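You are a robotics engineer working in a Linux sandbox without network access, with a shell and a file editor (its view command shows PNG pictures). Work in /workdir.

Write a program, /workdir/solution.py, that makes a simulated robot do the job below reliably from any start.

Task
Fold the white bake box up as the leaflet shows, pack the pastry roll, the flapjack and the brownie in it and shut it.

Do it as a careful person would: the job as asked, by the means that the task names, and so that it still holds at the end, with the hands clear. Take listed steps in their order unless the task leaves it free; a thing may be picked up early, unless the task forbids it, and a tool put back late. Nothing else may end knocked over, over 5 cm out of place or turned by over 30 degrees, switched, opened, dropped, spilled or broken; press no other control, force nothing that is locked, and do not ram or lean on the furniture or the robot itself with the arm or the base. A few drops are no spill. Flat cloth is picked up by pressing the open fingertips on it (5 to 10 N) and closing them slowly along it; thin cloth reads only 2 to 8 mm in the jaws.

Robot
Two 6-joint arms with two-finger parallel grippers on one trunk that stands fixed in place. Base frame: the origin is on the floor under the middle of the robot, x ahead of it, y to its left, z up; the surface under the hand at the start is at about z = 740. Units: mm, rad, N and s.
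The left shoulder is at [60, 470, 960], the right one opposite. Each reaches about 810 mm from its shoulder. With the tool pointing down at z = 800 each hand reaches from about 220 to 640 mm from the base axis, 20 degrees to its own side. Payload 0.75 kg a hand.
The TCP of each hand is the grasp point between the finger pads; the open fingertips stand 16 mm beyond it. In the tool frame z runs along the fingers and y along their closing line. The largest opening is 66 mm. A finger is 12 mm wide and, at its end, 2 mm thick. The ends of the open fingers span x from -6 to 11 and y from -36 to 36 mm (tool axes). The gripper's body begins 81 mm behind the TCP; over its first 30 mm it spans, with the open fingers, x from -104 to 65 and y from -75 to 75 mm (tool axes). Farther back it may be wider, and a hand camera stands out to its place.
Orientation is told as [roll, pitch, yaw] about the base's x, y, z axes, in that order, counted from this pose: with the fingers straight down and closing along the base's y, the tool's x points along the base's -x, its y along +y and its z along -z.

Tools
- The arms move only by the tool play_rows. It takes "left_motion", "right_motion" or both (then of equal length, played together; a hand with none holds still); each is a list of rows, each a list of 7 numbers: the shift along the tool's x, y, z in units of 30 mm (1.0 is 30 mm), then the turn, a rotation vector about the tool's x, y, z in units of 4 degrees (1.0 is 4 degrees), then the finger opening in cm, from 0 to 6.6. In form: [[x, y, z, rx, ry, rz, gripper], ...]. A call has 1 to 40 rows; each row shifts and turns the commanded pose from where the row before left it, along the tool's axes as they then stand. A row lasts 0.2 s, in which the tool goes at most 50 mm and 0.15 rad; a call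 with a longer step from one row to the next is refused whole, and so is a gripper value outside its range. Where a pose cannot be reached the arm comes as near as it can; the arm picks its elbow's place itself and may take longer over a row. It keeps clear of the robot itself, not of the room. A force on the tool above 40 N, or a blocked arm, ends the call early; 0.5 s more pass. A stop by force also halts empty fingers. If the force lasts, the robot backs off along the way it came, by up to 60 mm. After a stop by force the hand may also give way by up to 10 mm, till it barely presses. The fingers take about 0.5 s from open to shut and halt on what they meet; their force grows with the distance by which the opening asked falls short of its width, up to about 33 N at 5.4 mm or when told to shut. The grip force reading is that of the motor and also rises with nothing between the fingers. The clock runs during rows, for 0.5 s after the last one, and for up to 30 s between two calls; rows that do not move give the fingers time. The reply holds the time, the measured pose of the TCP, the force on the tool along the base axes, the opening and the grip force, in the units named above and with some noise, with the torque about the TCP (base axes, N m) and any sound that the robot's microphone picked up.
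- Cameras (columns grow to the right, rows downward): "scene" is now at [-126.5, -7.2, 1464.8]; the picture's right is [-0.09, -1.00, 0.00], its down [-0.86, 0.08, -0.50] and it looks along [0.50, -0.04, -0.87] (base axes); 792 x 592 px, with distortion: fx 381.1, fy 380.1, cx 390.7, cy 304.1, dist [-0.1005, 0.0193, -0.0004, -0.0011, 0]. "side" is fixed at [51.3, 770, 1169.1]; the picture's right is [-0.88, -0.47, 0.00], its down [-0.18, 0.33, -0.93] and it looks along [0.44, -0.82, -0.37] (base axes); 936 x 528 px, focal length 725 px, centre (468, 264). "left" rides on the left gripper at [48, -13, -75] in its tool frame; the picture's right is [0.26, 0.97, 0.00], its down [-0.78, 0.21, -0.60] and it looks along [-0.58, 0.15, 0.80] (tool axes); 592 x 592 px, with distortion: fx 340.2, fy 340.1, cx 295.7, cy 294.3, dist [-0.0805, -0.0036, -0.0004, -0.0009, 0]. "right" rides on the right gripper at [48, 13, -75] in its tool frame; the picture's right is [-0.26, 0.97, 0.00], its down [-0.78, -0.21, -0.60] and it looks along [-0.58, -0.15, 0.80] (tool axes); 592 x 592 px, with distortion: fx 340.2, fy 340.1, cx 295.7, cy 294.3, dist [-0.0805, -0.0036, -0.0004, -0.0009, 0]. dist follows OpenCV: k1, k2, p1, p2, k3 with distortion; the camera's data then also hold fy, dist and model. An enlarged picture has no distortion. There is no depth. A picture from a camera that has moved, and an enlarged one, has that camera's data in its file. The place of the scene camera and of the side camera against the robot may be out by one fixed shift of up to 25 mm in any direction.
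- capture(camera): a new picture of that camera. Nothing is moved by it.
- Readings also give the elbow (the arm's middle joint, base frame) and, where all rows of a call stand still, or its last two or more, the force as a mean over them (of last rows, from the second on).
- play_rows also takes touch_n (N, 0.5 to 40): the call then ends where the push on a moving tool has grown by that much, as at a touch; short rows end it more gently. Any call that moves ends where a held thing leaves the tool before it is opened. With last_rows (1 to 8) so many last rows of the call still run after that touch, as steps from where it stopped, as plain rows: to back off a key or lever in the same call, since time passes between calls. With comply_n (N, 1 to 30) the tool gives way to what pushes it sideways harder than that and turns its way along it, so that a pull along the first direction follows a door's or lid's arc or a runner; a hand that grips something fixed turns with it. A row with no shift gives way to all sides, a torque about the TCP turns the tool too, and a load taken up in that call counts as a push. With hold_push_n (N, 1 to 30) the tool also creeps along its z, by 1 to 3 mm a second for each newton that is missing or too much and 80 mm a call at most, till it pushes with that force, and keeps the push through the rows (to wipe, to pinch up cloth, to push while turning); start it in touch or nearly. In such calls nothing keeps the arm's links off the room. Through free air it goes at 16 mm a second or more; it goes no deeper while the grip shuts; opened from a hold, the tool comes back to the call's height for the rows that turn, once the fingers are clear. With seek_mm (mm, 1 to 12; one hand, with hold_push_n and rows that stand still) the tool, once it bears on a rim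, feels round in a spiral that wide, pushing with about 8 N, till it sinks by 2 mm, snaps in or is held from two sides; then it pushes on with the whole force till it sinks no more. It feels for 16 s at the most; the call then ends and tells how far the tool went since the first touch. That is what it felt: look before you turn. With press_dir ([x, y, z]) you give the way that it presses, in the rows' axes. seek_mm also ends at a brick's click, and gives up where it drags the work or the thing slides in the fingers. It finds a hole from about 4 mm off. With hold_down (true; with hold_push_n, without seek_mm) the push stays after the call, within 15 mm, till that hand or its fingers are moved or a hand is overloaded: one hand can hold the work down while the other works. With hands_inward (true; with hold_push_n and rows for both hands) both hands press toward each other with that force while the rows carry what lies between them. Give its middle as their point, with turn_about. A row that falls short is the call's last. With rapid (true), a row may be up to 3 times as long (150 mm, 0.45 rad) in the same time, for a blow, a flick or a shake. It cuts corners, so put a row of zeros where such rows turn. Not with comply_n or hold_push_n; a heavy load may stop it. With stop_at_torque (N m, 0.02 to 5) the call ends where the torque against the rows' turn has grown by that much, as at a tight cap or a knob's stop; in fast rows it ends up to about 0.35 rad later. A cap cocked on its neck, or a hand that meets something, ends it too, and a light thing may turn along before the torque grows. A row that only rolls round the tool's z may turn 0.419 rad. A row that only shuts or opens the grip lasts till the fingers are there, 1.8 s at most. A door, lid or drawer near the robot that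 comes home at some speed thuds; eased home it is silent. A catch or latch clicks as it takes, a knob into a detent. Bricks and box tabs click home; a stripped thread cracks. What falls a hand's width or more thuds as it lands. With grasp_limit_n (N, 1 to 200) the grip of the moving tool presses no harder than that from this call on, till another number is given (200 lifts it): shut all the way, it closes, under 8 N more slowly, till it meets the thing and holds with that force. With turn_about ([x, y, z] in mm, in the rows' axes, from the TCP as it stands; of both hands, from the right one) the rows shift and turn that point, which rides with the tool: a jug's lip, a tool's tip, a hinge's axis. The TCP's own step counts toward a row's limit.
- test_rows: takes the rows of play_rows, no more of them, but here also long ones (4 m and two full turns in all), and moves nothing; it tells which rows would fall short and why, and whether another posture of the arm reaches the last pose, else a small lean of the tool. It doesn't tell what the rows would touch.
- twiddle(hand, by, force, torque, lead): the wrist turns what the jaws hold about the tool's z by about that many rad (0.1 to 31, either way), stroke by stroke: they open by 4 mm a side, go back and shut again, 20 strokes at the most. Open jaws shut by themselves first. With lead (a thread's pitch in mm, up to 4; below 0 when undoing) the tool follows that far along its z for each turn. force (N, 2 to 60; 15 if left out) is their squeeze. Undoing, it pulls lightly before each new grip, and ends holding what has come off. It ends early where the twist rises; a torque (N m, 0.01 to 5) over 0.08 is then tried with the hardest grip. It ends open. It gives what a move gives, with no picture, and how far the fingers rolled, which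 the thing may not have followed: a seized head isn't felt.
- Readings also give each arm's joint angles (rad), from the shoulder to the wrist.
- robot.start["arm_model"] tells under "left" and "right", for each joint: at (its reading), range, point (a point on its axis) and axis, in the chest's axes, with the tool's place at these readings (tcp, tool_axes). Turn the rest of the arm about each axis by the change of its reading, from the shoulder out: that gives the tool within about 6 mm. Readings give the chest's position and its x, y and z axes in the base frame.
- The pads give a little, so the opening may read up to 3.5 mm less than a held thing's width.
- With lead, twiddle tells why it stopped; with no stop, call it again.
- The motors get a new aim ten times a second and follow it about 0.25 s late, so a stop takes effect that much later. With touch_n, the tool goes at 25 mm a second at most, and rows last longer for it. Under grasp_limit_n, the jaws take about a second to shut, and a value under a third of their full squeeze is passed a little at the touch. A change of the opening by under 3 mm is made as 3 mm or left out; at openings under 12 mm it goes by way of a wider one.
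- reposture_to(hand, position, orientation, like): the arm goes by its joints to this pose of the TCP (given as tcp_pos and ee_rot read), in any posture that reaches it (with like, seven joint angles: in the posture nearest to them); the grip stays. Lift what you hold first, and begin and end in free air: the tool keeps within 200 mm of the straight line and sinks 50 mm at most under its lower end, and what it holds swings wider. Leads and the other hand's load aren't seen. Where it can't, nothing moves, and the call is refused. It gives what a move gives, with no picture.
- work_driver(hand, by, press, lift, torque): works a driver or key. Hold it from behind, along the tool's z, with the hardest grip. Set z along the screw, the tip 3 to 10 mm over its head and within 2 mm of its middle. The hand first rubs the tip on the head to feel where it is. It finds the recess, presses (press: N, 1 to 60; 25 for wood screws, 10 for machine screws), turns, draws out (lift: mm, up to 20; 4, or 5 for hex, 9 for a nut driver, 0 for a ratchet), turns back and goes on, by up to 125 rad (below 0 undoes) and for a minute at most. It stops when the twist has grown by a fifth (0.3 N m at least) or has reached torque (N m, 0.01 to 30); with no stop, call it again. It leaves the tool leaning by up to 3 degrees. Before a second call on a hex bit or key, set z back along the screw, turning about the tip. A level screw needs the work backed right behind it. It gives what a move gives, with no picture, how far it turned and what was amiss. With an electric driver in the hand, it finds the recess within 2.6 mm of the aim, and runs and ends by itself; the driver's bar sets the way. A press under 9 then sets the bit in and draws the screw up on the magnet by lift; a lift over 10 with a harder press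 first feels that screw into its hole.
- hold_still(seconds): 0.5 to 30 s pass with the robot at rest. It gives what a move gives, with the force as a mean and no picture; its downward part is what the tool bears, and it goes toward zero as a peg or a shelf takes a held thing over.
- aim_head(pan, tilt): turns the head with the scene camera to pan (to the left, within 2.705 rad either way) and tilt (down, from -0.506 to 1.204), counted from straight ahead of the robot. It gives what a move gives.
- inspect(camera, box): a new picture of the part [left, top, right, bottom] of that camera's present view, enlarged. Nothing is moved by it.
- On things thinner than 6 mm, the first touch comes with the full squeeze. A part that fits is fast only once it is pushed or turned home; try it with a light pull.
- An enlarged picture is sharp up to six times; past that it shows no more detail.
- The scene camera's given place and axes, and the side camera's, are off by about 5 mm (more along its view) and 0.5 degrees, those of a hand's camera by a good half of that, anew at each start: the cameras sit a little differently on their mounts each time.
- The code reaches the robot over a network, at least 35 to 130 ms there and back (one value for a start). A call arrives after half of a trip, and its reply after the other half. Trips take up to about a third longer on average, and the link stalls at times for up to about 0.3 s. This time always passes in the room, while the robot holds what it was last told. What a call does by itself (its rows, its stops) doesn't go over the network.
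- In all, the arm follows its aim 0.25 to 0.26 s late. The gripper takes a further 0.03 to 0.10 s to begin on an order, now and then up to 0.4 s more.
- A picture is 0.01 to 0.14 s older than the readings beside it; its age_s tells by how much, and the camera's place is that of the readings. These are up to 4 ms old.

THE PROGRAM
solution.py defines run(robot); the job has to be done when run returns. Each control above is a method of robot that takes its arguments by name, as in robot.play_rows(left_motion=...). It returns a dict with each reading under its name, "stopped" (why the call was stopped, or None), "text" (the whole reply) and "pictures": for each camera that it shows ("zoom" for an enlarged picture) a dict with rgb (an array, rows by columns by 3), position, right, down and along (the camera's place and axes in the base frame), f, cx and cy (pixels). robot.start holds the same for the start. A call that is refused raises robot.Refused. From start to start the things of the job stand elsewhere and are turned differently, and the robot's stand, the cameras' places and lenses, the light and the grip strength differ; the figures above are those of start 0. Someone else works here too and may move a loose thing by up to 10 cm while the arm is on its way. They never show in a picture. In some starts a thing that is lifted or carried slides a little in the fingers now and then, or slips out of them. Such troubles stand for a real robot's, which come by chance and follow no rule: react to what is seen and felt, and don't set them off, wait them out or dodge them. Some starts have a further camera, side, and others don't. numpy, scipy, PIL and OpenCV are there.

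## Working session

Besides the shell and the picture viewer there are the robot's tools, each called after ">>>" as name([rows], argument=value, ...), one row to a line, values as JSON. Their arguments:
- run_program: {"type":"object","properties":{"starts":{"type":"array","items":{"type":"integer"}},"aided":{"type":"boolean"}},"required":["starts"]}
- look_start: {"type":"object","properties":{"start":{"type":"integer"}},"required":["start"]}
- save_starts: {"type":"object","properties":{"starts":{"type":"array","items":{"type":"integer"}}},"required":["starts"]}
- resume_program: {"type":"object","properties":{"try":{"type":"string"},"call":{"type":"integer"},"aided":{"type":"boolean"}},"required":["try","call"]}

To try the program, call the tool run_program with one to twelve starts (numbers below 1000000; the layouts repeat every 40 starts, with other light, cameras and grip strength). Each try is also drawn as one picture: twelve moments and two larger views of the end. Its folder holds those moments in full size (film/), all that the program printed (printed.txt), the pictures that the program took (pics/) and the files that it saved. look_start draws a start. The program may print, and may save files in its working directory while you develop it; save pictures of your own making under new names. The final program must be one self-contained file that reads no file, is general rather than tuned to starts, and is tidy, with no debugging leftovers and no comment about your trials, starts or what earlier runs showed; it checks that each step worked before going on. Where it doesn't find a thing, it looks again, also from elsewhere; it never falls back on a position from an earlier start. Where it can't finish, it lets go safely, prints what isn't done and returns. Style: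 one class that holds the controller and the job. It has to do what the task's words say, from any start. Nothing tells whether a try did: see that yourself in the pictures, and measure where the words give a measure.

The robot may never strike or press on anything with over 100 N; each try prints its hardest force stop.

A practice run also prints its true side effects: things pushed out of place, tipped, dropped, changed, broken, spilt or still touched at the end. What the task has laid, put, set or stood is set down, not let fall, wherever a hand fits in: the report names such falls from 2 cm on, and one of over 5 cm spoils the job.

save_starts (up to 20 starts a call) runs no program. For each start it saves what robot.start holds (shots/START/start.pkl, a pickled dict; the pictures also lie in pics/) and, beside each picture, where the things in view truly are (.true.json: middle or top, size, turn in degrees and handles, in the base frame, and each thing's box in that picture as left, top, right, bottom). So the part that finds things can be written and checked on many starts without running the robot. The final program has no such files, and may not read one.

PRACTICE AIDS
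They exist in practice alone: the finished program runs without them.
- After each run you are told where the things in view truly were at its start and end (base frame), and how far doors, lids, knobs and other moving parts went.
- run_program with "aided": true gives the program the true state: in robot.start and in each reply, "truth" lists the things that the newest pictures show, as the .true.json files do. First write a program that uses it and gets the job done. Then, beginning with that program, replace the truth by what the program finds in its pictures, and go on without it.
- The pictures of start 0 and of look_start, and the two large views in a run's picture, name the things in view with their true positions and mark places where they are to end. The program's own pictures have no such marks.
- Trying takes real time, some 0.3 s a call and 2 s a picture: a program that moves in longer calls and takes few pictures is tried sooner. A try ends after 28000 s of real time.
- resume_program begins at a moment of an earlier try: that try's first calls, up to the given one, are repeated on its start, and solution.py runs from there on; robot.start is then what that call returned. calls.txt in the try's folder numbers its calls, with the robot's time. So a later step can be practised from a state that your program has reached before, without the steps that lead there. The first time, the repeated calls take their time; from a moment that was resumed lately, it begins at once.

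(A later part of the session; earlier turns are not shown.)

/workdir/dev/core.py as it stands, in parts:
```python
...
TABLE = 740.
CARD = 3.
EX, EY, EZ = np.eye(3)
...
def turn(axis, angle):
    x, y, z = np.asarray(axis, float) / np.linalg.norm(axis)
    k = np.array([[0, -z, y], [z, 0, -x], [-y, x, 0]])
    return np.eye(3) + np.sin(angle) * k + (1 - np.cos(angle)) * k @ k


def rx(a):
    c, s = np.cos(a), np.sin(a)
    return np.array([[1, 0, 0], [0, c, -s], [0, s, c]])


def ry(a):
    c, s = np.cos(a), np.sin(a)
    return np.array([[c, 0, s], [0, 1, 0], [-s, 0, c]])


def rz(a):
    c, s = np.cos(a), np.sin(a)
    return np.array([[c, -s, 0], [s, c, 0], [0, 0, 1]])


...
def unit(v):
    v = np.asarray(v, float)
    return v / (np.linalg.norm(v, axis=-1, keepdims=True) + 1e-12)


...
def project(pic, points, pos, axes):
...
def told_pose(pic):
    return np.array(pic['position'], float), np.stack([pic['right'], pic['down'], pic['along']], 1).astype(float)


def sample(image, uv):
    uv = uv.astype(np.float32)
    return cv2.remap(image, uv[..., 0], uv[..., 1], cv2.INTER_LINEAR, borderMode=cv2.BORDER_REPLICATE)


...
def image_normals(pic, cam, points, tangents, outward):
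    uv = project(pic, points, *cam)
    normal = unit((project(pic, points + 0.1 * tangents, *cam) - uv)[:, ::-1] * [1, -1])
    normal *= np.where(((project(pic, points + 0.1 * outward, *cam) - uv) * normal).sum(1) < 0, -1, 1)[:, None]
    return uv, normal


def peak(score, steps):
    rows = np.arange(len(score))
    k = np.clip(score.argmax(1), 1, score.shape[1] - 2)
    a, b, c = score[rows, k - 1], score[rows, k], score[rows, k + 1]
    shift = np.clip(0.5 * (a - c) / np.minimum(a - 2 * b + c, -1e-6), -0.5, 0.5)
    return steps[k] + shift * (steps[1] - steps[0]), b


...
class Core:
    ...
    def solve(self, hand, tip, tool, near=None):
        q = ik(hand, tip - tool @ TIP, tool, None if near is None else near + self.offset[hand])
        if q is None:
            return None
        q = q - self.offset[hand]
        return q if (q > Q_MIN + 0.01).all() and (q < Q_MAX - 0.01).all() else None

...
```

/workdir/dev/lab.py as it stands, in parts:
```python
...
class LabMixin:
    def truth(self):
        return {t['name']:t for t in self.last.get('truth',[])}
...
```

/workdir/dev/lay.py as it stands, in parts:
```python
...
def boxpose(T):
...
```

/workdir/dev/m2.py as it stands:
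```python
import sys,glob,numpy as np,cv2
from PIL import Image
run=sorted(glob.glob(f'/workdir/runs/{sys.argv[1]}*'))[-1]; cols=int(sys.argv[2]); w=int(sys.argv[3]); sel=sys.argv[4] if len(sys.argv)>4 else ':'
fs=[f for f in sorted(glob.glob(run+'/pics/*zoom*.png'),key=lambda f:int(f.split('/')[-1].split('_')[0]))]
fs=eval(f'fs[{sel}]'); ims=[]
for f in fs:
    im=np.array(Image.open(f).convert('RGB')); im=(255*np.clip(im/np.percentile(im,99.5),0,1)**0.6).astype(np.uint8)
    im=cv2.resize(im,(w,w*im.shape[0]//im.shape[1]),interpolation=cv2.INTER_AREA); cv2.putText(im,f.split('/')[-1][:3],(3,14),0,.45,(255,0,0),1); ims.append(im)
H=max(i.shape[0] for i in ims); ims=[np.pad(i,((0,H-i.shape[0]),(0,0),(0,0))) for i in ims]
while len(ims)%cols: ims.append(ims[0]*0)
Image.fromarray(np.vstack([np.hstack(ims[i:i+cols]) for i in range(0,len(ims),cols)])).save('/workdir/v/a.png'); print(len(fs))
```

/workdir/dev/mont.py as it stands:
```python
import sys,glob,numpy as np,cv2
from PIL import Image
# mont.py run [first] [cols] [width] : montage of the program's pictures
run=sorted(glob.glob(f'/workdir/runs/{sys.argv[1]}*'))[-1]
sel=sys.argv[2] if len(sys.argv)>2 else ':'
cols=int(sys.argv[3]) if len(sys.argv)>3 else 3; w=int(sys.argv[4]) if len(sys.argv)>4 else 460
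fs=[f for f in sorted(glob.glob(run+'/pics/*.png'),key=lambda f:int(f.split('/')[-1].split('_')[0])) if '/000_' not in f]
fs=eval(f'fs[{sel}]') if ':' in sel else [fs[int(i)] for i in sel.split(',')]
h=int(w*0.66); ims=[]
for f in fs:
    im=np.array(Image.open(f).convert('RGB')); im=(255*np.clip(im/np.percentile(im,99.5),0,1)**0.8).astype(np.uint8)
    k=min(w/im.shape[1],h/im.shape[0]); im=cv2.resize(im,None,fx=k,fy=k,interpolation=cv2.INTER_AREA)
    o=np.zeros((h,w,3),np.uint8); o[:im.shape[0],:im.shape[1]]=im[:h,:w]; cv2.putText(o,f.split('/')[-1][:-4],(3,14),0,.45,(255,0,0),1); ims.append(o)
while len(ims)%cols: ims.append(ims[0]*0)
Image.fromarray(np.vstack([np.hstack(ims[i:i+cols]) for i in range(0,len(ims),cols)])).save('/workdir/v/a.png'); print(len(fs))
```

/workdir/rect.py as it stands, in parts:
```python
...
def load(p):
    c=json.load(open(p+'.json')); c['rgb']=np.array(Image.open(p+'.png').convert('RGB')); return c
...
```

>>> resume_program(try="014_start16", call=118, aided=true)

```text
start 16: the program ran to its end; ended at 423 s after 98 calls; force stops 0; side effects: none; picture: runs/022_start16/film.png
truly, at the start (base frame, mm): white bake box middle [400.0, -53.0, 741.0], turned -178.0 degrees; pastry roll middle [580.0, 286.0, 758.0], turned -76.0 degrees; white bake box inside top [400.0, -55.0, 743.0], turned -178.0 degrees; flapjack middle [506.0, 273.0, 755.0], turned -85.0 degrees; brownie middle [429.0, 260.0, 756.0], turned -72.0 degrees; white bake box right side middle [283.0, -56.0, 741.0], turned to 0.0 degrees (shut 90.0, open 0.0); white bake box back wall middle [403.0, -153.0, 741.0], turned to -0.0 degrees (shut 90.0, open 0.0); white bake box right back ear middle [286.0, -156.0, 741.0], turned to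 0.0 degrees (shut 90.0, open 0.0); white bake box front wall middle [397.0, 47.0, 741.0], turned to -0.0 degrees (shut 90.0, open 0.0); white bake box right front ear middle [280.0, 43.0, 741.0], turned to -0.0 degrees (shut 90.0, open 0.0); white bake box wall top middle [396.0, 75.0, 741.0], turned to -0.0 degrees (shut 90.0, open 0.0); white bake box left side middle [517.0, -50.0, 741.0], turned to 0.0 degrees (shut 90.0, open 0.0); white bake box inner wall middle [396.0, 104.0, 741.0], turned to -0.0 degrees (shut 90.0, open 0.0); baking sheet middle [506.0, 273.0, 744.0], turned -80.0 degrees; white bake box left back ear middle [520.0, -149.0, 741.0], turned to 0.0 degrees (shut 90.0, open 0.0); white bake box lid middle [405.0, -247.0, 741.0], turned to 0.0 degrees (shut 90.0, open 0.0)
truly, at the end (base frame, mm): white bake box middle [391.0, -183.0, 742.0], turned -180.0 degrees; pastry roll middle [580.0, 286.0, 758.0], turned -76.0 degrees; white bake box inside top [391.0, -185.0, 743.0], turned -180.0 degrees; flapjack middle [506.0, 273.0, 755.0], turned -85.0 degrees; brownie middle [429.0, 260.0, 756.0], turned -72.0 degrees; white bake box lid flap middle [393.0, -467.0, 742.0], turned to -0.2 degrees (shut 90.0, open 0.0); white bake box lid middle [392.0, -377.0, 742.0], turned to 0.0 degrees (shut 90.0, open 0.0); white bake box left lid wing middle [499.0, -380.0, 742.0], turned to 0.3 degrees (shut 90.0, open 0.0); white bake box right lid wing middle [286.0, -381.0, 742.0], turned to 0.1 degrees (shut 90.0, open 0.0); white bake box back wall middle [392.0, -283.0, 741.0], turned to -0.0 degrees (shut 90.0, open 0.0); white bake box left back ear middle [509.0, -282.0, 742.0], turned to 0.2 degrees (shut 90.0, open 0.0); white bake box right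 back ear middle [275.0, -283.0, 742.0], turned to 0.2 degrees (shut 90.0, open 0.0); lens cloth middle [487.0, -726.0, 756.0], its own corners [[459.0, -652.0, 741.0], [467.0, -733.0, 741.0], [551.0, -842.0, 741.0], [429.0, -752.0, 741.0]], 24% lying open; orange t-shirt middle [534.0, 604.0, 775.0], its own corners (two of the hem, then the upper outer ends) [[594.0, 628.0, 741.0], [543.0, 581.0, 741.0], [428.0, 615.0, 741.0], [510.0, 643.0, 741.0]], the middle of its top edge [518.0, 625.0, 817.0], 17% lying open; white bake box left side middle [508.0, -182.0, 742.0], turned to 0.2 degrees (shut 90.0, open 0.0); white bake box right side middle [274.0, -184.0, 742.0], turned to 0.2 degrees (shut 90.0, open 0.0)
truly, parts that move: white bake box right side turns from 90 (shut) to 0 (open) degrees: 0 at the start, 0 to 0.2 on the way, 0.2 at the end; white bake box back wall turns from 90 (shut) to 0 (open) degrees: -0 at the start, -0.1 to 0.1 on the way, -0 at the end; white bake box right back ear turns from 90 (shut) to 0 (open) degrees: 0 at the start, 0 to 0.2 on the way, 0.2 at the end; white bake box front wall turns from 90 (shut) to 0 (open) degrees: -0 at the start, -0 to -0 on the way, -0 at the end; white bake box right front ear turns from 90 (shut) to 0 (open) degrees: -0 at the start, -0 to -0 on the way, -0 at the end; white bake box wall top turns from 90 (shut) to 0 (open) degrees: -0 at the start, -0 to -0 on the way, -0 at the end; white bake box left side turns from 90 (shut) to 0 (open) degrees: 0 at the start, 0 to 0.2 on the way, 0.2 at the end; white bake box inner wall turns from 90 (shut) to 0 (open) degrees: -0 at the start, -0 to -0 on the way, -0 at the end
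left lid wing: [-0 w58.3 f0 r-1.9 A45.5,1.3 B-12.8,3.2 Fz22 box1] [-0 w47.4 f2 r-1.3 A42.3,1.9 B-5.1,3.0 Fz17 box-2]
 [-0 w41.4 f2 r-0.5 A36.6,2.0 B-4.8,2.4 Fz2 box-6]
 [0 w40.4 f0 r0.4 A35.1,2.3 B-5.3,2.0 Fz2 box-6]
 [0 w40.4 f0 r1.8 A35.0,3.4 B-5.4,2.1 Fz2 box-6]
 [0 w40.5 f0 r4.7 A35.1,5.5 B-5.3,2.2 Fz3 box-6]
left lid wing: [0 w59.7 f2 r-2.4 A46.9,-0.7 B-12.7,1.8 Fz21 box1] [0 w57.9 f8 r-2.6 A45.6,-0.8 B-12.3,1.8 Fz21 box2]
 [2 w57.8 f8 r-0.9 A45.3,1.2 B-12.5,2.1 Fz3 box2]
 [4 w57.5 f8 r-0.0 A45.1,2.1 B-12.4,2.1 Fz4 box2]
 [6 w57.0 f8 r1.5 A45.0,3.4 B-12.0,1.8 Fz4 box2]
 [10 w56.6 f8 r4.8 A44.8,6.9 B-11.6,2.2 Fz3 box2]
lid flap: [0 w58.9 f0 r-2.2 A47.1,-0.3 B-11.7,2.0 Fz19 box-1] [0 w51.9 f6 r-2.5 A40.9,-0.3 B-11.0,2.0 Fz18 box-1]
 [2 w51.9 f6 r-1.4 A41.0,0.7 B-10.9,2.0 Fz10 box-1]
 [4 w51.4 f6 r0.2 A41.5,2.4 B-9.9,2.3 Fz-1 box-0]
 [6 w51.3 f5 r1.9 A41.5,3.9 B-9.7,2.2 Fz-1 box-0]
 [9 w51.1 f4 r4.8 A42.6,6.4 B-8.3,2.2 Fz0 box1]
lid flap: [0 w58.3 f0 r-2.6 A45.3,-0.5 B-12.9,2.2 Fz12 box-1] [0 w52.9 f8 r-2.7 A40.8,-0.4 B-12.1,2.1 Fz16 box-1]
 [2 w52.9 f8 r-1.5 A41.2,0.7 B-11.7,2.0 Fz5 box-0]
 [4 w48.7 f5 r0.4 A41.1,2.2 B-7.6,1.9 Fz1 box-1]
 [6 w48.6 f5 r1.8 A41.5,3.5 B-7.1,2.0 Fz-1 box0]
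 [9 w48.3 f4 r4.7 A41.8,6.0 B-6.4,2.1 Fz-2 box0]
```

```bash
cd /workdir; python3 dev/m2.py 022 6 260 -24:
```

```text
24
```

View /workdir/v/a.png

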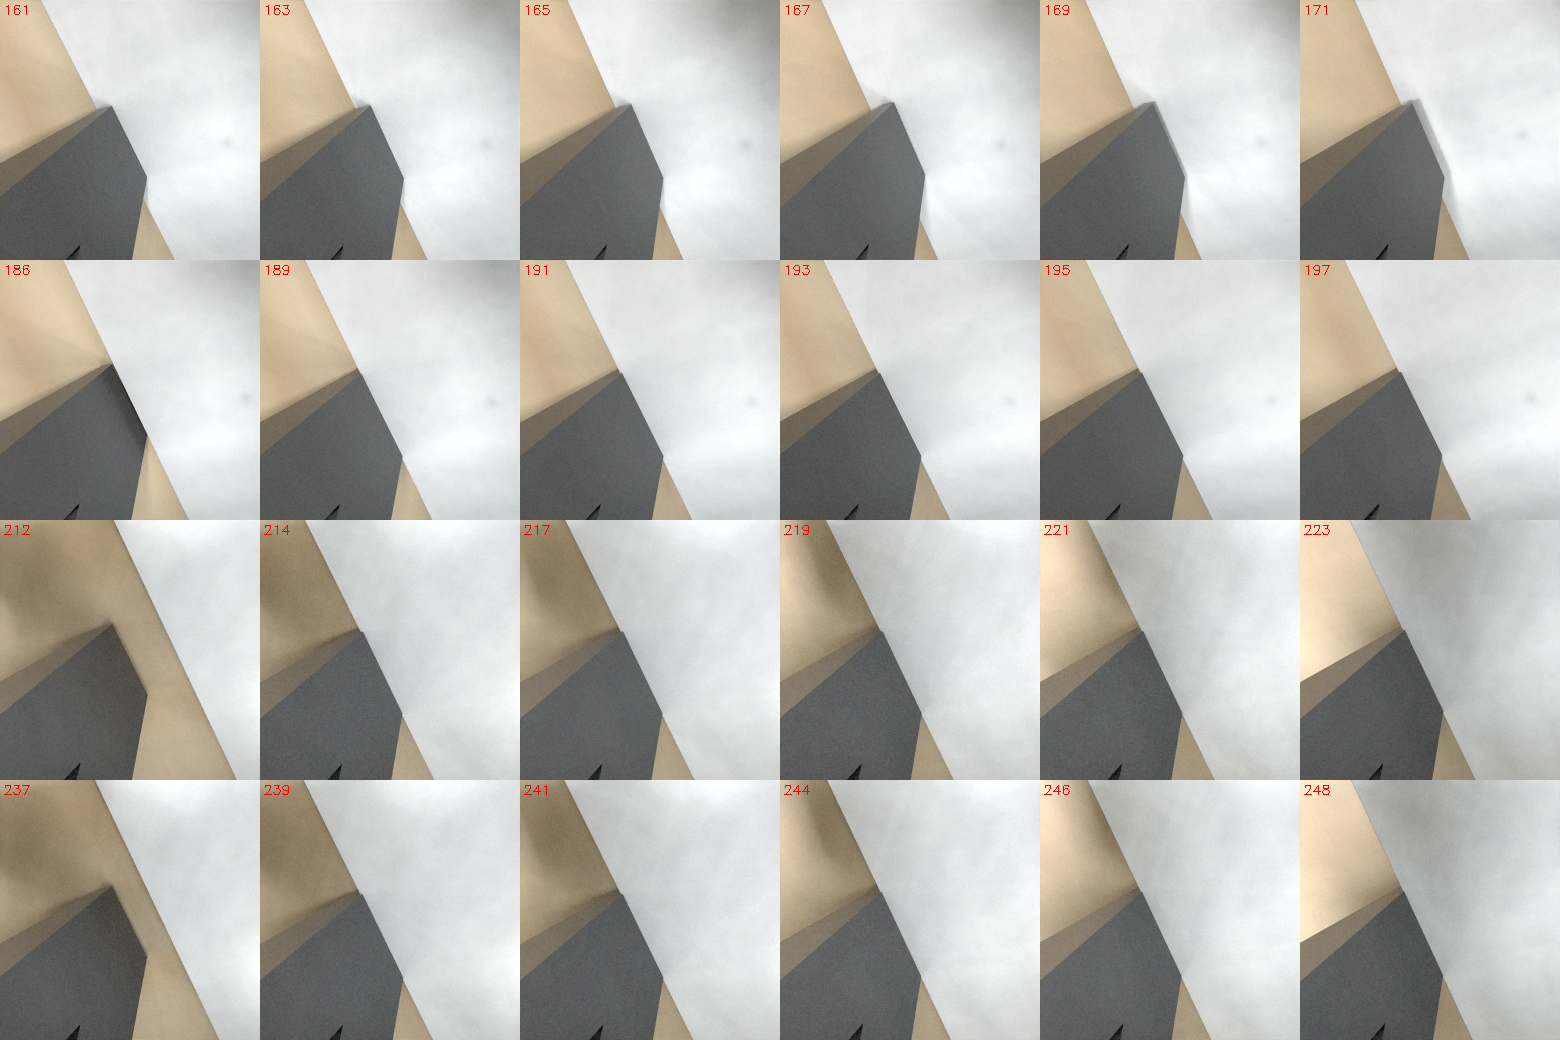

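```bash
cd /workdir; ls runs/011_start16/pics runs/012_start16/pics runs/013_start16/pics | grep png | tr '\n' ' '; python3 - <<'E'
from PIL import Image
import glob
a=Image.open(sorted(glob.glob('/workdir/runs/011_start16/film/*'))[-1]); print(a.size, sorted(glob.glob('/workdir/runs/011_start16/film/*')))
E
python3 dev/mont.py 012 -6: 3 520
```

```text
179_zoom.png 198_zoom.png 238_zoom.png 243_zoom.png 313_zoom.png (640, 400) ['/workdir/runs/011_start16/film/00_279s.png', '/workdir/runs/011_start16/film/01_295s.png', '/workdir/runs/011_start16/film/02_295s.png', '/workdir/runs/011_start16/film/03_310s.png', '/workdir/runs/011_start16/film/04_328s.png', '/workdir/runs/011_start16/film/05_345s.png', '/workdir/runs/011_start16/film/06_345s.png', '/workdir/runs/011_start16/film/07_364s.png', '/workdir/runs/011_start16/film/08_384s.png', '/workdir/runs/011_start16/film/09_411s.png', '/workdir/runs/011_start16/film/10_411s.png', '/workdir/runs/011_start16/film/11_412s.png']
1ls: cannot access 'runs/013_start16/pics': No such file or directory
```

View /workdir/v/a.png

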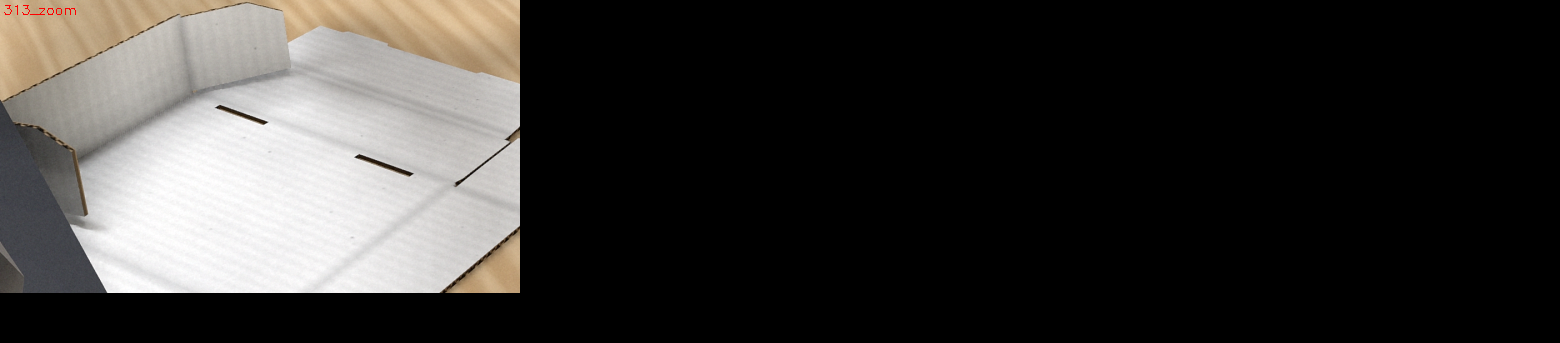

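```bash
cd /workdir; cat > dev/model.py <<'E'
from core import *


def mirrored(half):
    return half + [(-x, y) for x, y in half[::-1]]


# The blank, lying flat, in its own frame (origin in the middle of the base, +y to the front wall).
# name: (parent, a point of its hinge, direction from the hinge to the free end, outline)
PANELS = {
    'base': (None, (0, 0), (0, 1), mirrored([(91.5, 74), (91.5, -74)])),
    'front': ('base', (0, 74), (0, 1), mirrored([(92.4, 125.2), (92.4, 74)])),
    'top': ('front', (0, 125.2), (0, 1), mirrored([(88.6, 131.9), (88.6, 125.2)])),
    'inner': ('top', (0, 131.9), (0, 1), mirrored([(85.5, 180), (88.4, 131.9)])),
    'back': ('base', (0, -74), (0, -1), mirrored([(91.4, -74), (91.4, -125)])),
    'lid': ('back', (0, -125), (0, -1), mirrored([(87, -125), (87, -263.2)])),
    'flap': ('lid', (0, -263.2), (0, -1), mirrored([(82, -263.2), (70.5, -305.5)])),
}
for _s, _side in ((1, 'left'), (-1, 'right')):
    for _name, _parent, _at, _way, _shape in (
            ('side', 'base', (91.5, 0), (1, 0), [(91.5, 72), (142, 72), (142, -72), (91.5, -72)]),
            ('front ear', _side + ' side', (118, 70.7), (0, 1),
             [(94.6, 70.7), (94.6, 129.5), (130.5, 129.5), (140, 110.5), (140, 70.7)]),
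            ('back ear', _side + ' side', (118, -70.7), (0, -1),
             [(140, -70.7), (140, -110.5), (130.5, -129.5), (94.6, -129.5), (94.6, -70.7)]),
            ('wing', 'lid', (86.8, -193), (1, 0),
             [(86.8, -132), (97, -134), (110, -146), (122, -163), (129.5, -179), (129.5, -239.5), (86.8, -255)])):
        PANELS[f'{_side} {_name}'] = (_parent, (_s * _at[0], _at[1]), (_s * _way[0], _way[1]),
                                      [(_s * x, y) for x, y in _shape][::_s])
NAMES = list(PANELS)
INDEX = {name: i for i, name in enumerate(NAMES)}


def edge_table(step=5):
    """Points along the panels' edges: place, tangent, panel, and whether the edge is cut rather than creased."""
    rows = []
    loops = [(name, shape) for name, (_, _, _, shape) in PANELS.items()]
    loops += [('base', [(x - 18, 65.5), (x + 18, 65.5), (x + 18, 70.2), (x - 18, 70.2)]) for x in (-50, 50)]
    for number, (name, shape) in enumerate(loops):
        slot = number >= len(PANELS)
        creases = [] if slot else [p for n, p in PANELS.items() if name in (n, p[0]) and p[0]]
        for a, b in zip(np.array(shape, float), np.roll(shape, -1, 0)):
            length = np.linalg.norm(b - a)
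            for u in np.linspace(3, length - 3, int(length / step)) / length if length > 10 else ():
                p = a + u * (b - a)
                cut = all(abs((p - at) @ np.array(way)) > 1.5 for _, at, way, _ in creases)
                if name == 'inner' and p[1] > 179 and 30 < abs(p[0]) < 70:
                    p = p + [0, 3] if 36 < abs(p[0]) < 64 else None
                if p is not None:
                    rows.append([*p, 0, *((b - a) / length), 0, INDEX[name], cut, slot])
    rows = np.array(rows)
    return rows[:, :3], rows[:, 3:6], rows[:, 6].astype(int), rows[:, 7] > 0, rows[:, 8] > 0


EDGE_AT, EDGE_ALONG, EDGE_PANEL, EDGE_CUT, EDGE_SLOT = edge_table()


def frames(box, angles):
    """Rotation and shift of each panel's middle plane, from the flat blank's frame to the base frame."""
    spins, shifts = [rz(box[2])], [np.array([box[0], box[1], TABLE + CARD / 2])]
    for (parent, at, way, _), angle in list(zip(PANELS.values(), angles))[1:]:
        a, at, k = np.radians(angle), np.array([*at, 0.]), INDEX[parent]
        fold = rx(a * way[1]) if way[1] else ry(-a * way[0])
        spins.append(spins[k] @ fold)
        shifts.append(shifts[k] + spins[k] @ (at - fold @ at))
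    return np.array(spins), np.array(shifts)


def first_hit(spins, shifts, eye, points, skip):
    """For rays from the eye through the points: how far along (1 at the point) they first meet a panel."""
    nearest = np.full(len(points), np.inf)
    for k, (_, _, _, shape) in enumerate(PANELS.values()):
        start, rays = (eye - shifts[k]) @ spins[k], (points - eye) @ spins[k]
        t = -start[2] / (rays[:, 2] + 1e-9)
        hit, inside = start[:2] + t[:, None] * rays[:, :2], (t > 0) & (skip != k)
        for a, b in zip(np.array(shape, float), np.roll(shape, -1, 0)):
            inside &= (hit - a) @ unit([a[1] - b[1], b[0] - a[0]]) < 1
        nearest[inside] = np.minimum(nearest, t)[inside]
    return nearest


def edge_points(spins, shifts, which, face):
    k = EDGE_PANEL[which]
    return np.einsum('nij,nj->ni', spins[k], EDGE_AT[which] + face[:, None] * EZ * CARD / 2) + shifts[k]


def visible_edges(pic, cam, spins, shifts):
    """Edge points at which a white face is seen to end: numbers, faces, pixels and outward picture normals."""
    every, k = np.arange(len(EDGE_AT)), EDGE_PANEL
    normal = spins[k, :, 2]
    face = np.sign(((cam[0] - shifts[k]) * normal).sum(1))
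    points = edge_points(spins, shifts, every, face)
    along = np.einsum('nij,nj->ni', spins[k], EDGE_ALONG)
    outward, sight = np.cross(normal, along), cam[0] - points
    distance = np.linalg.norm(sight, axis=1)
    uv, across = image_normals(pic, cam, points, along, outward)
    rim = ((project(pic, points - face[:, None] * normal * CARD, *cam) - uv) * across).sum(1)
    breadth = ((uv - project(pic, points - 8 * outward, *cam)) * across).sum(1)
    beyond = first_hit(spins, shifts, cam[0], points + 3.5 * outward - face[:, None] * normal * CARD / 2, k)
    good = (EDGE_CUT & (rim > 1.2)) | np.isinf(beyond) | EDGE_SLOT
    good &= (first_hit(spins, shifts, cam[0], points, k) > 1 - 1 / distance) & (breadth > 2)
    good &= (-sight @ cam[1][:, 2] > 0.55 * distance) & (uv > 5).all(1)
    good &= (uv < np.array(pic['rgb'].shape[1::-1]) - 6).all(1)
    return every[good], face[good], uv[good], across[good]


def prepare(pic):
    """Adds to a picture how white each pixel is, and where dark bodies (arms, fingers) hide the view."""
    if 'white' not in pic:
        rgb = cv2.GaussianBlur(pic['rgb'].astype(np.float32), (0, 0), 0.7)
        level = np.percentile(rgb[..., 2], 98)
        dark = cv2.morphologyEx((rgb[..., 0] < 0.36 * level).astype(np.uint8), cv2.MORPH_OPEN, np.ones((9, 9)))
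        pic['white'] = (rgb[..., 2] - 0.6 * rgb[..., 0]) / level
        pic['clear'] = 1 - cv2.dilate(dark, np.ones((9, 9))).astype(np.float32)
    return pic


def edge_profile(pic, uv, across, reach):
    """How much like the end of a white face the picture looks along the normals: (offsets, scores in 0..1)."""
    steps = np.arange(-reach - 1.5, reach + 1.51, 0.5)
    line = uv[:, None] + across[:, None] * steps[:, None]
    white = sample(pic['white'], line)
    return steps[3:-3], (white[:, :-6] - white[:, 6:]) * sample(pic['clear'], line)[:, 3:-3] / 0.3


def fit_box(views, state, spread, rounds=7):
    """Fits (x, y, yaw, hinge angles) to pictures, given as (picture, camera pose).

    Gives the state, its covariance and, for each panel, the edge points looked for and those that agree."""
    free = np.flatnonzero(spread > 0)
    slack = np.tile([0, 0, 1.0, 0.004, 0.004, 0], len(views))
    scale = np.r_[spread[free], slack]
    y, cover = np.zeros(len(scale)), np.eye(len(scale))

    def unpack(y):
        s = state.copy()
        s[free] += (y * scale)[:len(free)]
        cams = []
        for (_, (eye, axes)), nudge in zip(views, (y * scale)[len(free):].reshape(-1, 6)):
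            spot = eye + axes[:, 2] * (TABLE - eye[2]) / min(axes[2, 2], -0.5)
            spin = turn(nudge[3:] + 1e-12, np.linalg.norm(nudge[3:]))
            cams.append((spot + spin @ (eye - spot) + nudge[:3], spin @ axes))
        return s, frames(s[:3], np.r_[0, s[3:]]), cams

    for count in range(rounds):
        _, placed, cams = unpack(y)
        seen = [visible_edges(prepare(pic), cam, *placed) for (pic, _), cam in zip(views, cams)]

        def offsets(y):
            _, placed, cams = unpack(y)
            return np.concatenate([((project(pic, edge_points(*placed, which, face), *cam) - uv) * across).sum(1)
                                   for (pic, _), cam, (which, face, uv, across) in zip(views, cams, seen)])

        which = np.concatenate([s[0] for s in seen])
        if len(which) < 10:
            return state, np.diag(spread ** 2), np.zeros(len(NAMES)), np.zeros(len(NAMES))
        slope = np.stack([offsets(y + 1e-3 * e) if k else np.zeros(len(which))
                          for e, k in zip(np.eye(len(y)), scale)], 1) / 1e-3
        doubt = np.sqrt(np.einsum('ni,ij,nj->n', slope, cover, slope) + 1.5)
        reach = int(min(2.5 * doubt.max(), 70)) + 2
        steps = np.arange(-reach, reach + 0.01, 0.5)
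        score = np.vstack([edge_profile(pic, uv, across, reach)[1] for (pic, _), (_, _, uv, across)
                           in zip(views, seen) if len(uv)])
        crest = (score >= np.roll(score, 1, 1)) & (score >= np.roll(score, -1, 1))
        best = (np.clip(score, 0, 0.6) * crest * np.exp(-0.25 * (steps / doubt[:, None]) ** 2)).argmax(1)
        found, strength = peak(np.where(np.abs(np.arange(len(steps)) - best[:, None]) < 2, score, -1), steps)
        trust = np.clip(strength / 0.3 - 0.5, 0, 1) * (np.abs(found) < 2.5 * doubt + 1)
        move = np.zeros(len(y))
        for width in (1, 0.5, 0.25, 0.25):
            noise = np.hypot(width * doubt, 0.8)
            weight = trust / (1 + ((found - slope @ move) / noise) ** 2) ** 2 / (noise ** 2 * 6)
            know = slope.T @ (slope * weight[:, None]) + np.eye(len(y))
            move = np.linalg.solve(know, slope.T @ (weight * found) - y)
        y = y + move
        cover = np.linalg.inv(know) + cover * 0.3
    agree = (trust > 0.5) & (np.abs(found - slope @ move) < 2)
    clear = np.concatenate([sample(pic['clear'], s[2][None])[0] for (pic, _), s in zip(views, seen) if len(s[2])]) > 0.5
    error = np.zeros(len(state))
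    error[free] = (np.sqrt(np.diag(np.linalg.inv(know))) * scale)[:len(free)]
    counts = [np.bincount(EDGE_PANEL[which][m], minlength=len(NAMES)) for m in (clear, agree & clear)]
    return unpack(y)[0], error, *counts


def edge_score(pic, cam, state, panels=None):
    """How well the picture bears out a state: agreeing edge points less a share of the missing ones."""
    which, _, uv, across = visible_edges(prepare(pic), cam, *frames(state[:3], np.r_[0, state[3:]]))
    keep = np.ones(len(which), bool) if panels is None else np.isin(EDGE_PANEL[which], panels)
    if not keep.any():
        return 0.
    score = np.clip(edge_profile(pic, uv[keep], across[keep], 2.5)[1].max(1) / 0.5, 0, 1)
    return float(((score - 0.4) * sample(pic['clear'], uv[keep][None])[0]).sum())


def find_box(pic, cam, state, yaws, cell=4.):
    """Coarse search for the box's outline, as seen against the table: candidates for (x, y, yaw), best first."""
    xs, ys = np.arange(-100, 900, cell), np.arange(-1000, 700, cell)
    grid = np.stack([*np.meshgrid(xs, ys, indexing='ij'), np.full((len(xs), len(ys)), TABLE)], -1)
    uv = project(pic, grid, *cam)
    rgb = sample(cv2.GaussianBlur(pic['rgb'].astype(np.float32), (0, 0), 1), uv)
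    known = (uv > 0).all(-1) & (uv < pic['rgb'].shape[1::-1]).all(-1) & (sample(prepare(pic)['clear'], uv) > 0.5)
    known &= (grid - cam[0]) @ cam[1][:, 2] > 0.55 * np.linalg.norm(grid - cam[0], axis=-1)
    tint = np.log((rgb[..., 0] + 5) / (rgb[..., 2] + 5))
    near = known & (np.abs(grid[..., 0] - 420) < 200) & (np.abs(grid[..., 1] + 200) < 450)
    card, wood = np.percentile(tint[near], [8, 70])
    evidence = (np.clip((card + wood - 2 * tint) / (wood - card) * 2, -1, 1) * known).astype(np.float32)
    half, found = int(360 / cell), []
    evidence = np.pad(evidence, half)
    for yaw in yaws:
        spins, shifts = frames([state[0], state[1], yaw], np.r_[0, state[3:]])
        shadow = np.zeros((2 * half + 1, 2 * half + 1), np.uint8)
        for spin, shift, (_, _, _, shape) in zip(spins, shifts, PANELS.values()):
            rays = np.c_[shape, np.zeros(len(shape))] @ spin.T + shift - cam[0]
            flat = (cam[0] + rays * (TABLE - cam[0][2]) / rays[:, 2:])[:, :2] - state[:2]
            cv2.fillPoly(shadow, [np.round((flat[:, ::-1] / cell + half) * 8).astype(np.int32)], 1, shift=3)
        pattern = (1.3 * shadow - cv2.dilate(shadow, np.ones((9, 9))) * (1 - shadow.astype(float))
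                   - cv2.erode(shadow, np.ones((9, 9)))).astype(np.float32)
        match = cv2.matchTemplate(evidence, pattern, cv2.TM_CCORR)
        i, j = np.unravel_index(match.argmax(), match.shape)
        found.append((match[i, j], np.array([xs[i], ys[j], yaw])))
    return [place for _, place in sorted(found, key=lambda f: -f[0])]


def draw(pic, cam, state, k=1):
    im = np.ascontiguousarray((255 * np.clip(pic['rgb'] / np.percentile(pic['rgb'], 99.5), 0, 1) ** 0.8).astype(np.uint8))
    im = cv2.resize(im, None, fx=k, fy=k)
    which, _, uv, across = visible_edges(prepare(pic), cam, *frames(state[:3], np.r_[0, state[3:]]))
    if len(uv):
        sc = edge_profile(pic, uv, across, 2)[1].max(1); cl = sample(pic['clear'], uv[None])[0]
        for p, s, c in zip(uv, sc, cl):
            cv2.circle(im, tuple(np.round(((p + .5) * k - .5) * 4).astype(int)), 5, (0, 0, 255) if c < .5 else (0, 200, 0) if s > .3 else (255, 0, 0), -1, shift=2)
    return im
E
cat > dev/t1.py <<'E'
import sys,time,pickle; sys.path.insert(0,'/workdir/dev')
from model import *; from lay import *
np.set_printoptions(precision=1,suppress=True,linewidth=200)
ims=[]
for s in range(40):
    T=truth(s); st=pickle.load(open(f'/workdir/shots/{s}/start.pkl','rb')); p=st['pictures']['scene']; cam=told_pose(p); t=time.time()
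    state=np.r_[420.,-150,0,np.zeros(len(NAMES)-1)]
    c=find_box(p,cam,state,np.radians(np.arange(0,360,4)))[0]; t1=time.time()-t; state[:3]=c
    sp=np.zeros(len(state)); sp[:3]=8,8,0.05
    r,e,n,a=fit_box([(p,cam)],state,sp); b=boxpose(T); w=lambda d:np.r_[d[:2],(np.degrees(d[2])+180)%360-180]
    print(s,w(c-b),w(r[:3]-b),int(n.sum()),int(a.sum()),f'{t1:.1f} {time.time()-t-t1:.2f}',end=' | ' if s%2==0 else '\n')
E
python3 dev/t1.py
```

```text
0 [-12.4   9.   -0.3] [-12.1   7.9  -0.3] 326 324 0.4 0.05 | 1 [ 21.6 -25.    0.7] [ 17.4 -22.4   0.9] 315 161 0.4 0.04
2 [11.4 -7.  -1. ] [ 9.6 -6.7  0.4] 321 316 0.3 0.05 | 3 [ 16.  -20.1   0.2] [ 12.9 -19.3  -0.5] 314 300 0.3 0.05
4 [20.  -2.8  1.1] [17.9 -0.9  0.2] 322 262 0.3 0.04 | 5 [ -5.4 -11.8   0.4] [ -8.5 -10.3   0.2] 305 300 0.3 0.05
6 [12.   7.6  0.4] [13.2  8.2 -0.2] 326 321 0.3 0.05 | 7 [ 19.2 -21.2  -0.9] [ 17.4 -21.1  -0.2] 326 198 0.3 0.04
8 [ 5.6  3.2 -0.3] [2.6 1.9 1.1] 244 242 0.3 0.05 | 9 [ 11.  -11.6  -0.7] [10.  -9.8 -0.7] 310 307 0.3 0.04
10 [ 11.  -17.6   2.3] [ 14.  -18.1   0.3] 314 164 0.3 0.04 | 11 [-7.6  1.2 -1.9] [-9.6  3.1 -0.8] 326 324 0.3 0.05
12 [ 7.6  0.4 -2.1] [ 3.9  2.3 -0.2] 295 292 0.3 0.04 | 13 [23.4  9.8  0.6] [22.6 10.6  0. ] 296 287 0.3 0.04
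14 [19.8  4.   0.8] [16.4  3.5 -0.1] 326 298 0.3 0.05 | 15 [-3.   2.8  1.4] [-1.8  2.6 -0.3] 326 324 0.3 0.05
16 [ 8.2 13.2 -1.6] [ 4.5 11.9  0.2] 326 325 0.3 0.04 | 17 [-1.2 -9.6 -0.9] [-6.9 -8.5  0.3] 306 299 0.3 0.04
18 [  7.2 -11.    1.6] [ 6.4 -7.1 -0.1] 278 239 0.3 0.05 | 19 [-3.2  1.8 -0.9] [-5.7  2.7  0. ] 326 322 0.3 0.04
20 [ 14.8 -19.   -0.2] [ 12.9 -18.7  -0.3] 318 315 0.3 0.05 | 21 [  3.2 -16.8  -1.1] [  1.5 -14.7   0.4] 283 271 0.3 0.05
22 [  0.2 -17.    0.9] [ -1.2 -17.3   0.4] 326 290 0.3 0.05 | 23 [ -0.8 -20.8  -2.1] [ -2.2 -17.8  -0.1] 310 248 0.3 0.05
24 [ 20.6 -12.6   0.9] [ 18.3 -11.5  -0.3] 317 315 0.3 0.05 | 25 [8.  0.6 1.3] [2.6 2.1 0. ] 268 263 0.3 0.04
26 [ -1.1 -19.   -1.4] [ -0.8 -16.1   0.7] 313 292 0.3 0.05 | 27 [14.  -9.6  1.4] [14.  -6.9 -0.2] 320 235 0.3 0.05
28 [22.2 19.  -0.7] [18.  17.   0.3] 326 191 0.3 0.05 | 29 [  4.4 -14.8  -1.5] [  1.6 -14.4  -0.5] 326 298 0.3 0.05
30 [11.2  2.6  0.5] [10.7  7.5 -0.2] 326 322 0.3 0.05 | 31 [22.   8.8  0.4] [15.5 11.   0.3] 326 241 0.4 0.04
32 [16.  -3.4  0.7] [15.8  0.3 -0.3] 326 324 0.3 0.05 | 33 [-8.   1.  -1.3] [-12.2   2.2   0.1] 326 314 0.3 0.04
34 [ 12.2 -18.4  -1.6] [ 11.7 -16.7  -0.3] 326 150 0.3 0.04 | 35 [24.   3.3 -1. ] [24.4  3.   0.3] 326 150 0.3 0.04
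36 [19.2 -0.6 -1.1] [15.5  0.2  0.3] 326 319 0.3 0.04 | 37 [16.   2.6  1.7] [13.2  3.2  0.2] 323 178 0.3 0.04
38 [23.  -2.8 -2.1] [20.   1.  -0.3] 291 249 0.3 0.05 | 39 [ 25.4 -11.2  -0.5] [ 19.2 -10.    0.2] 307 181 0.3 0.04
```

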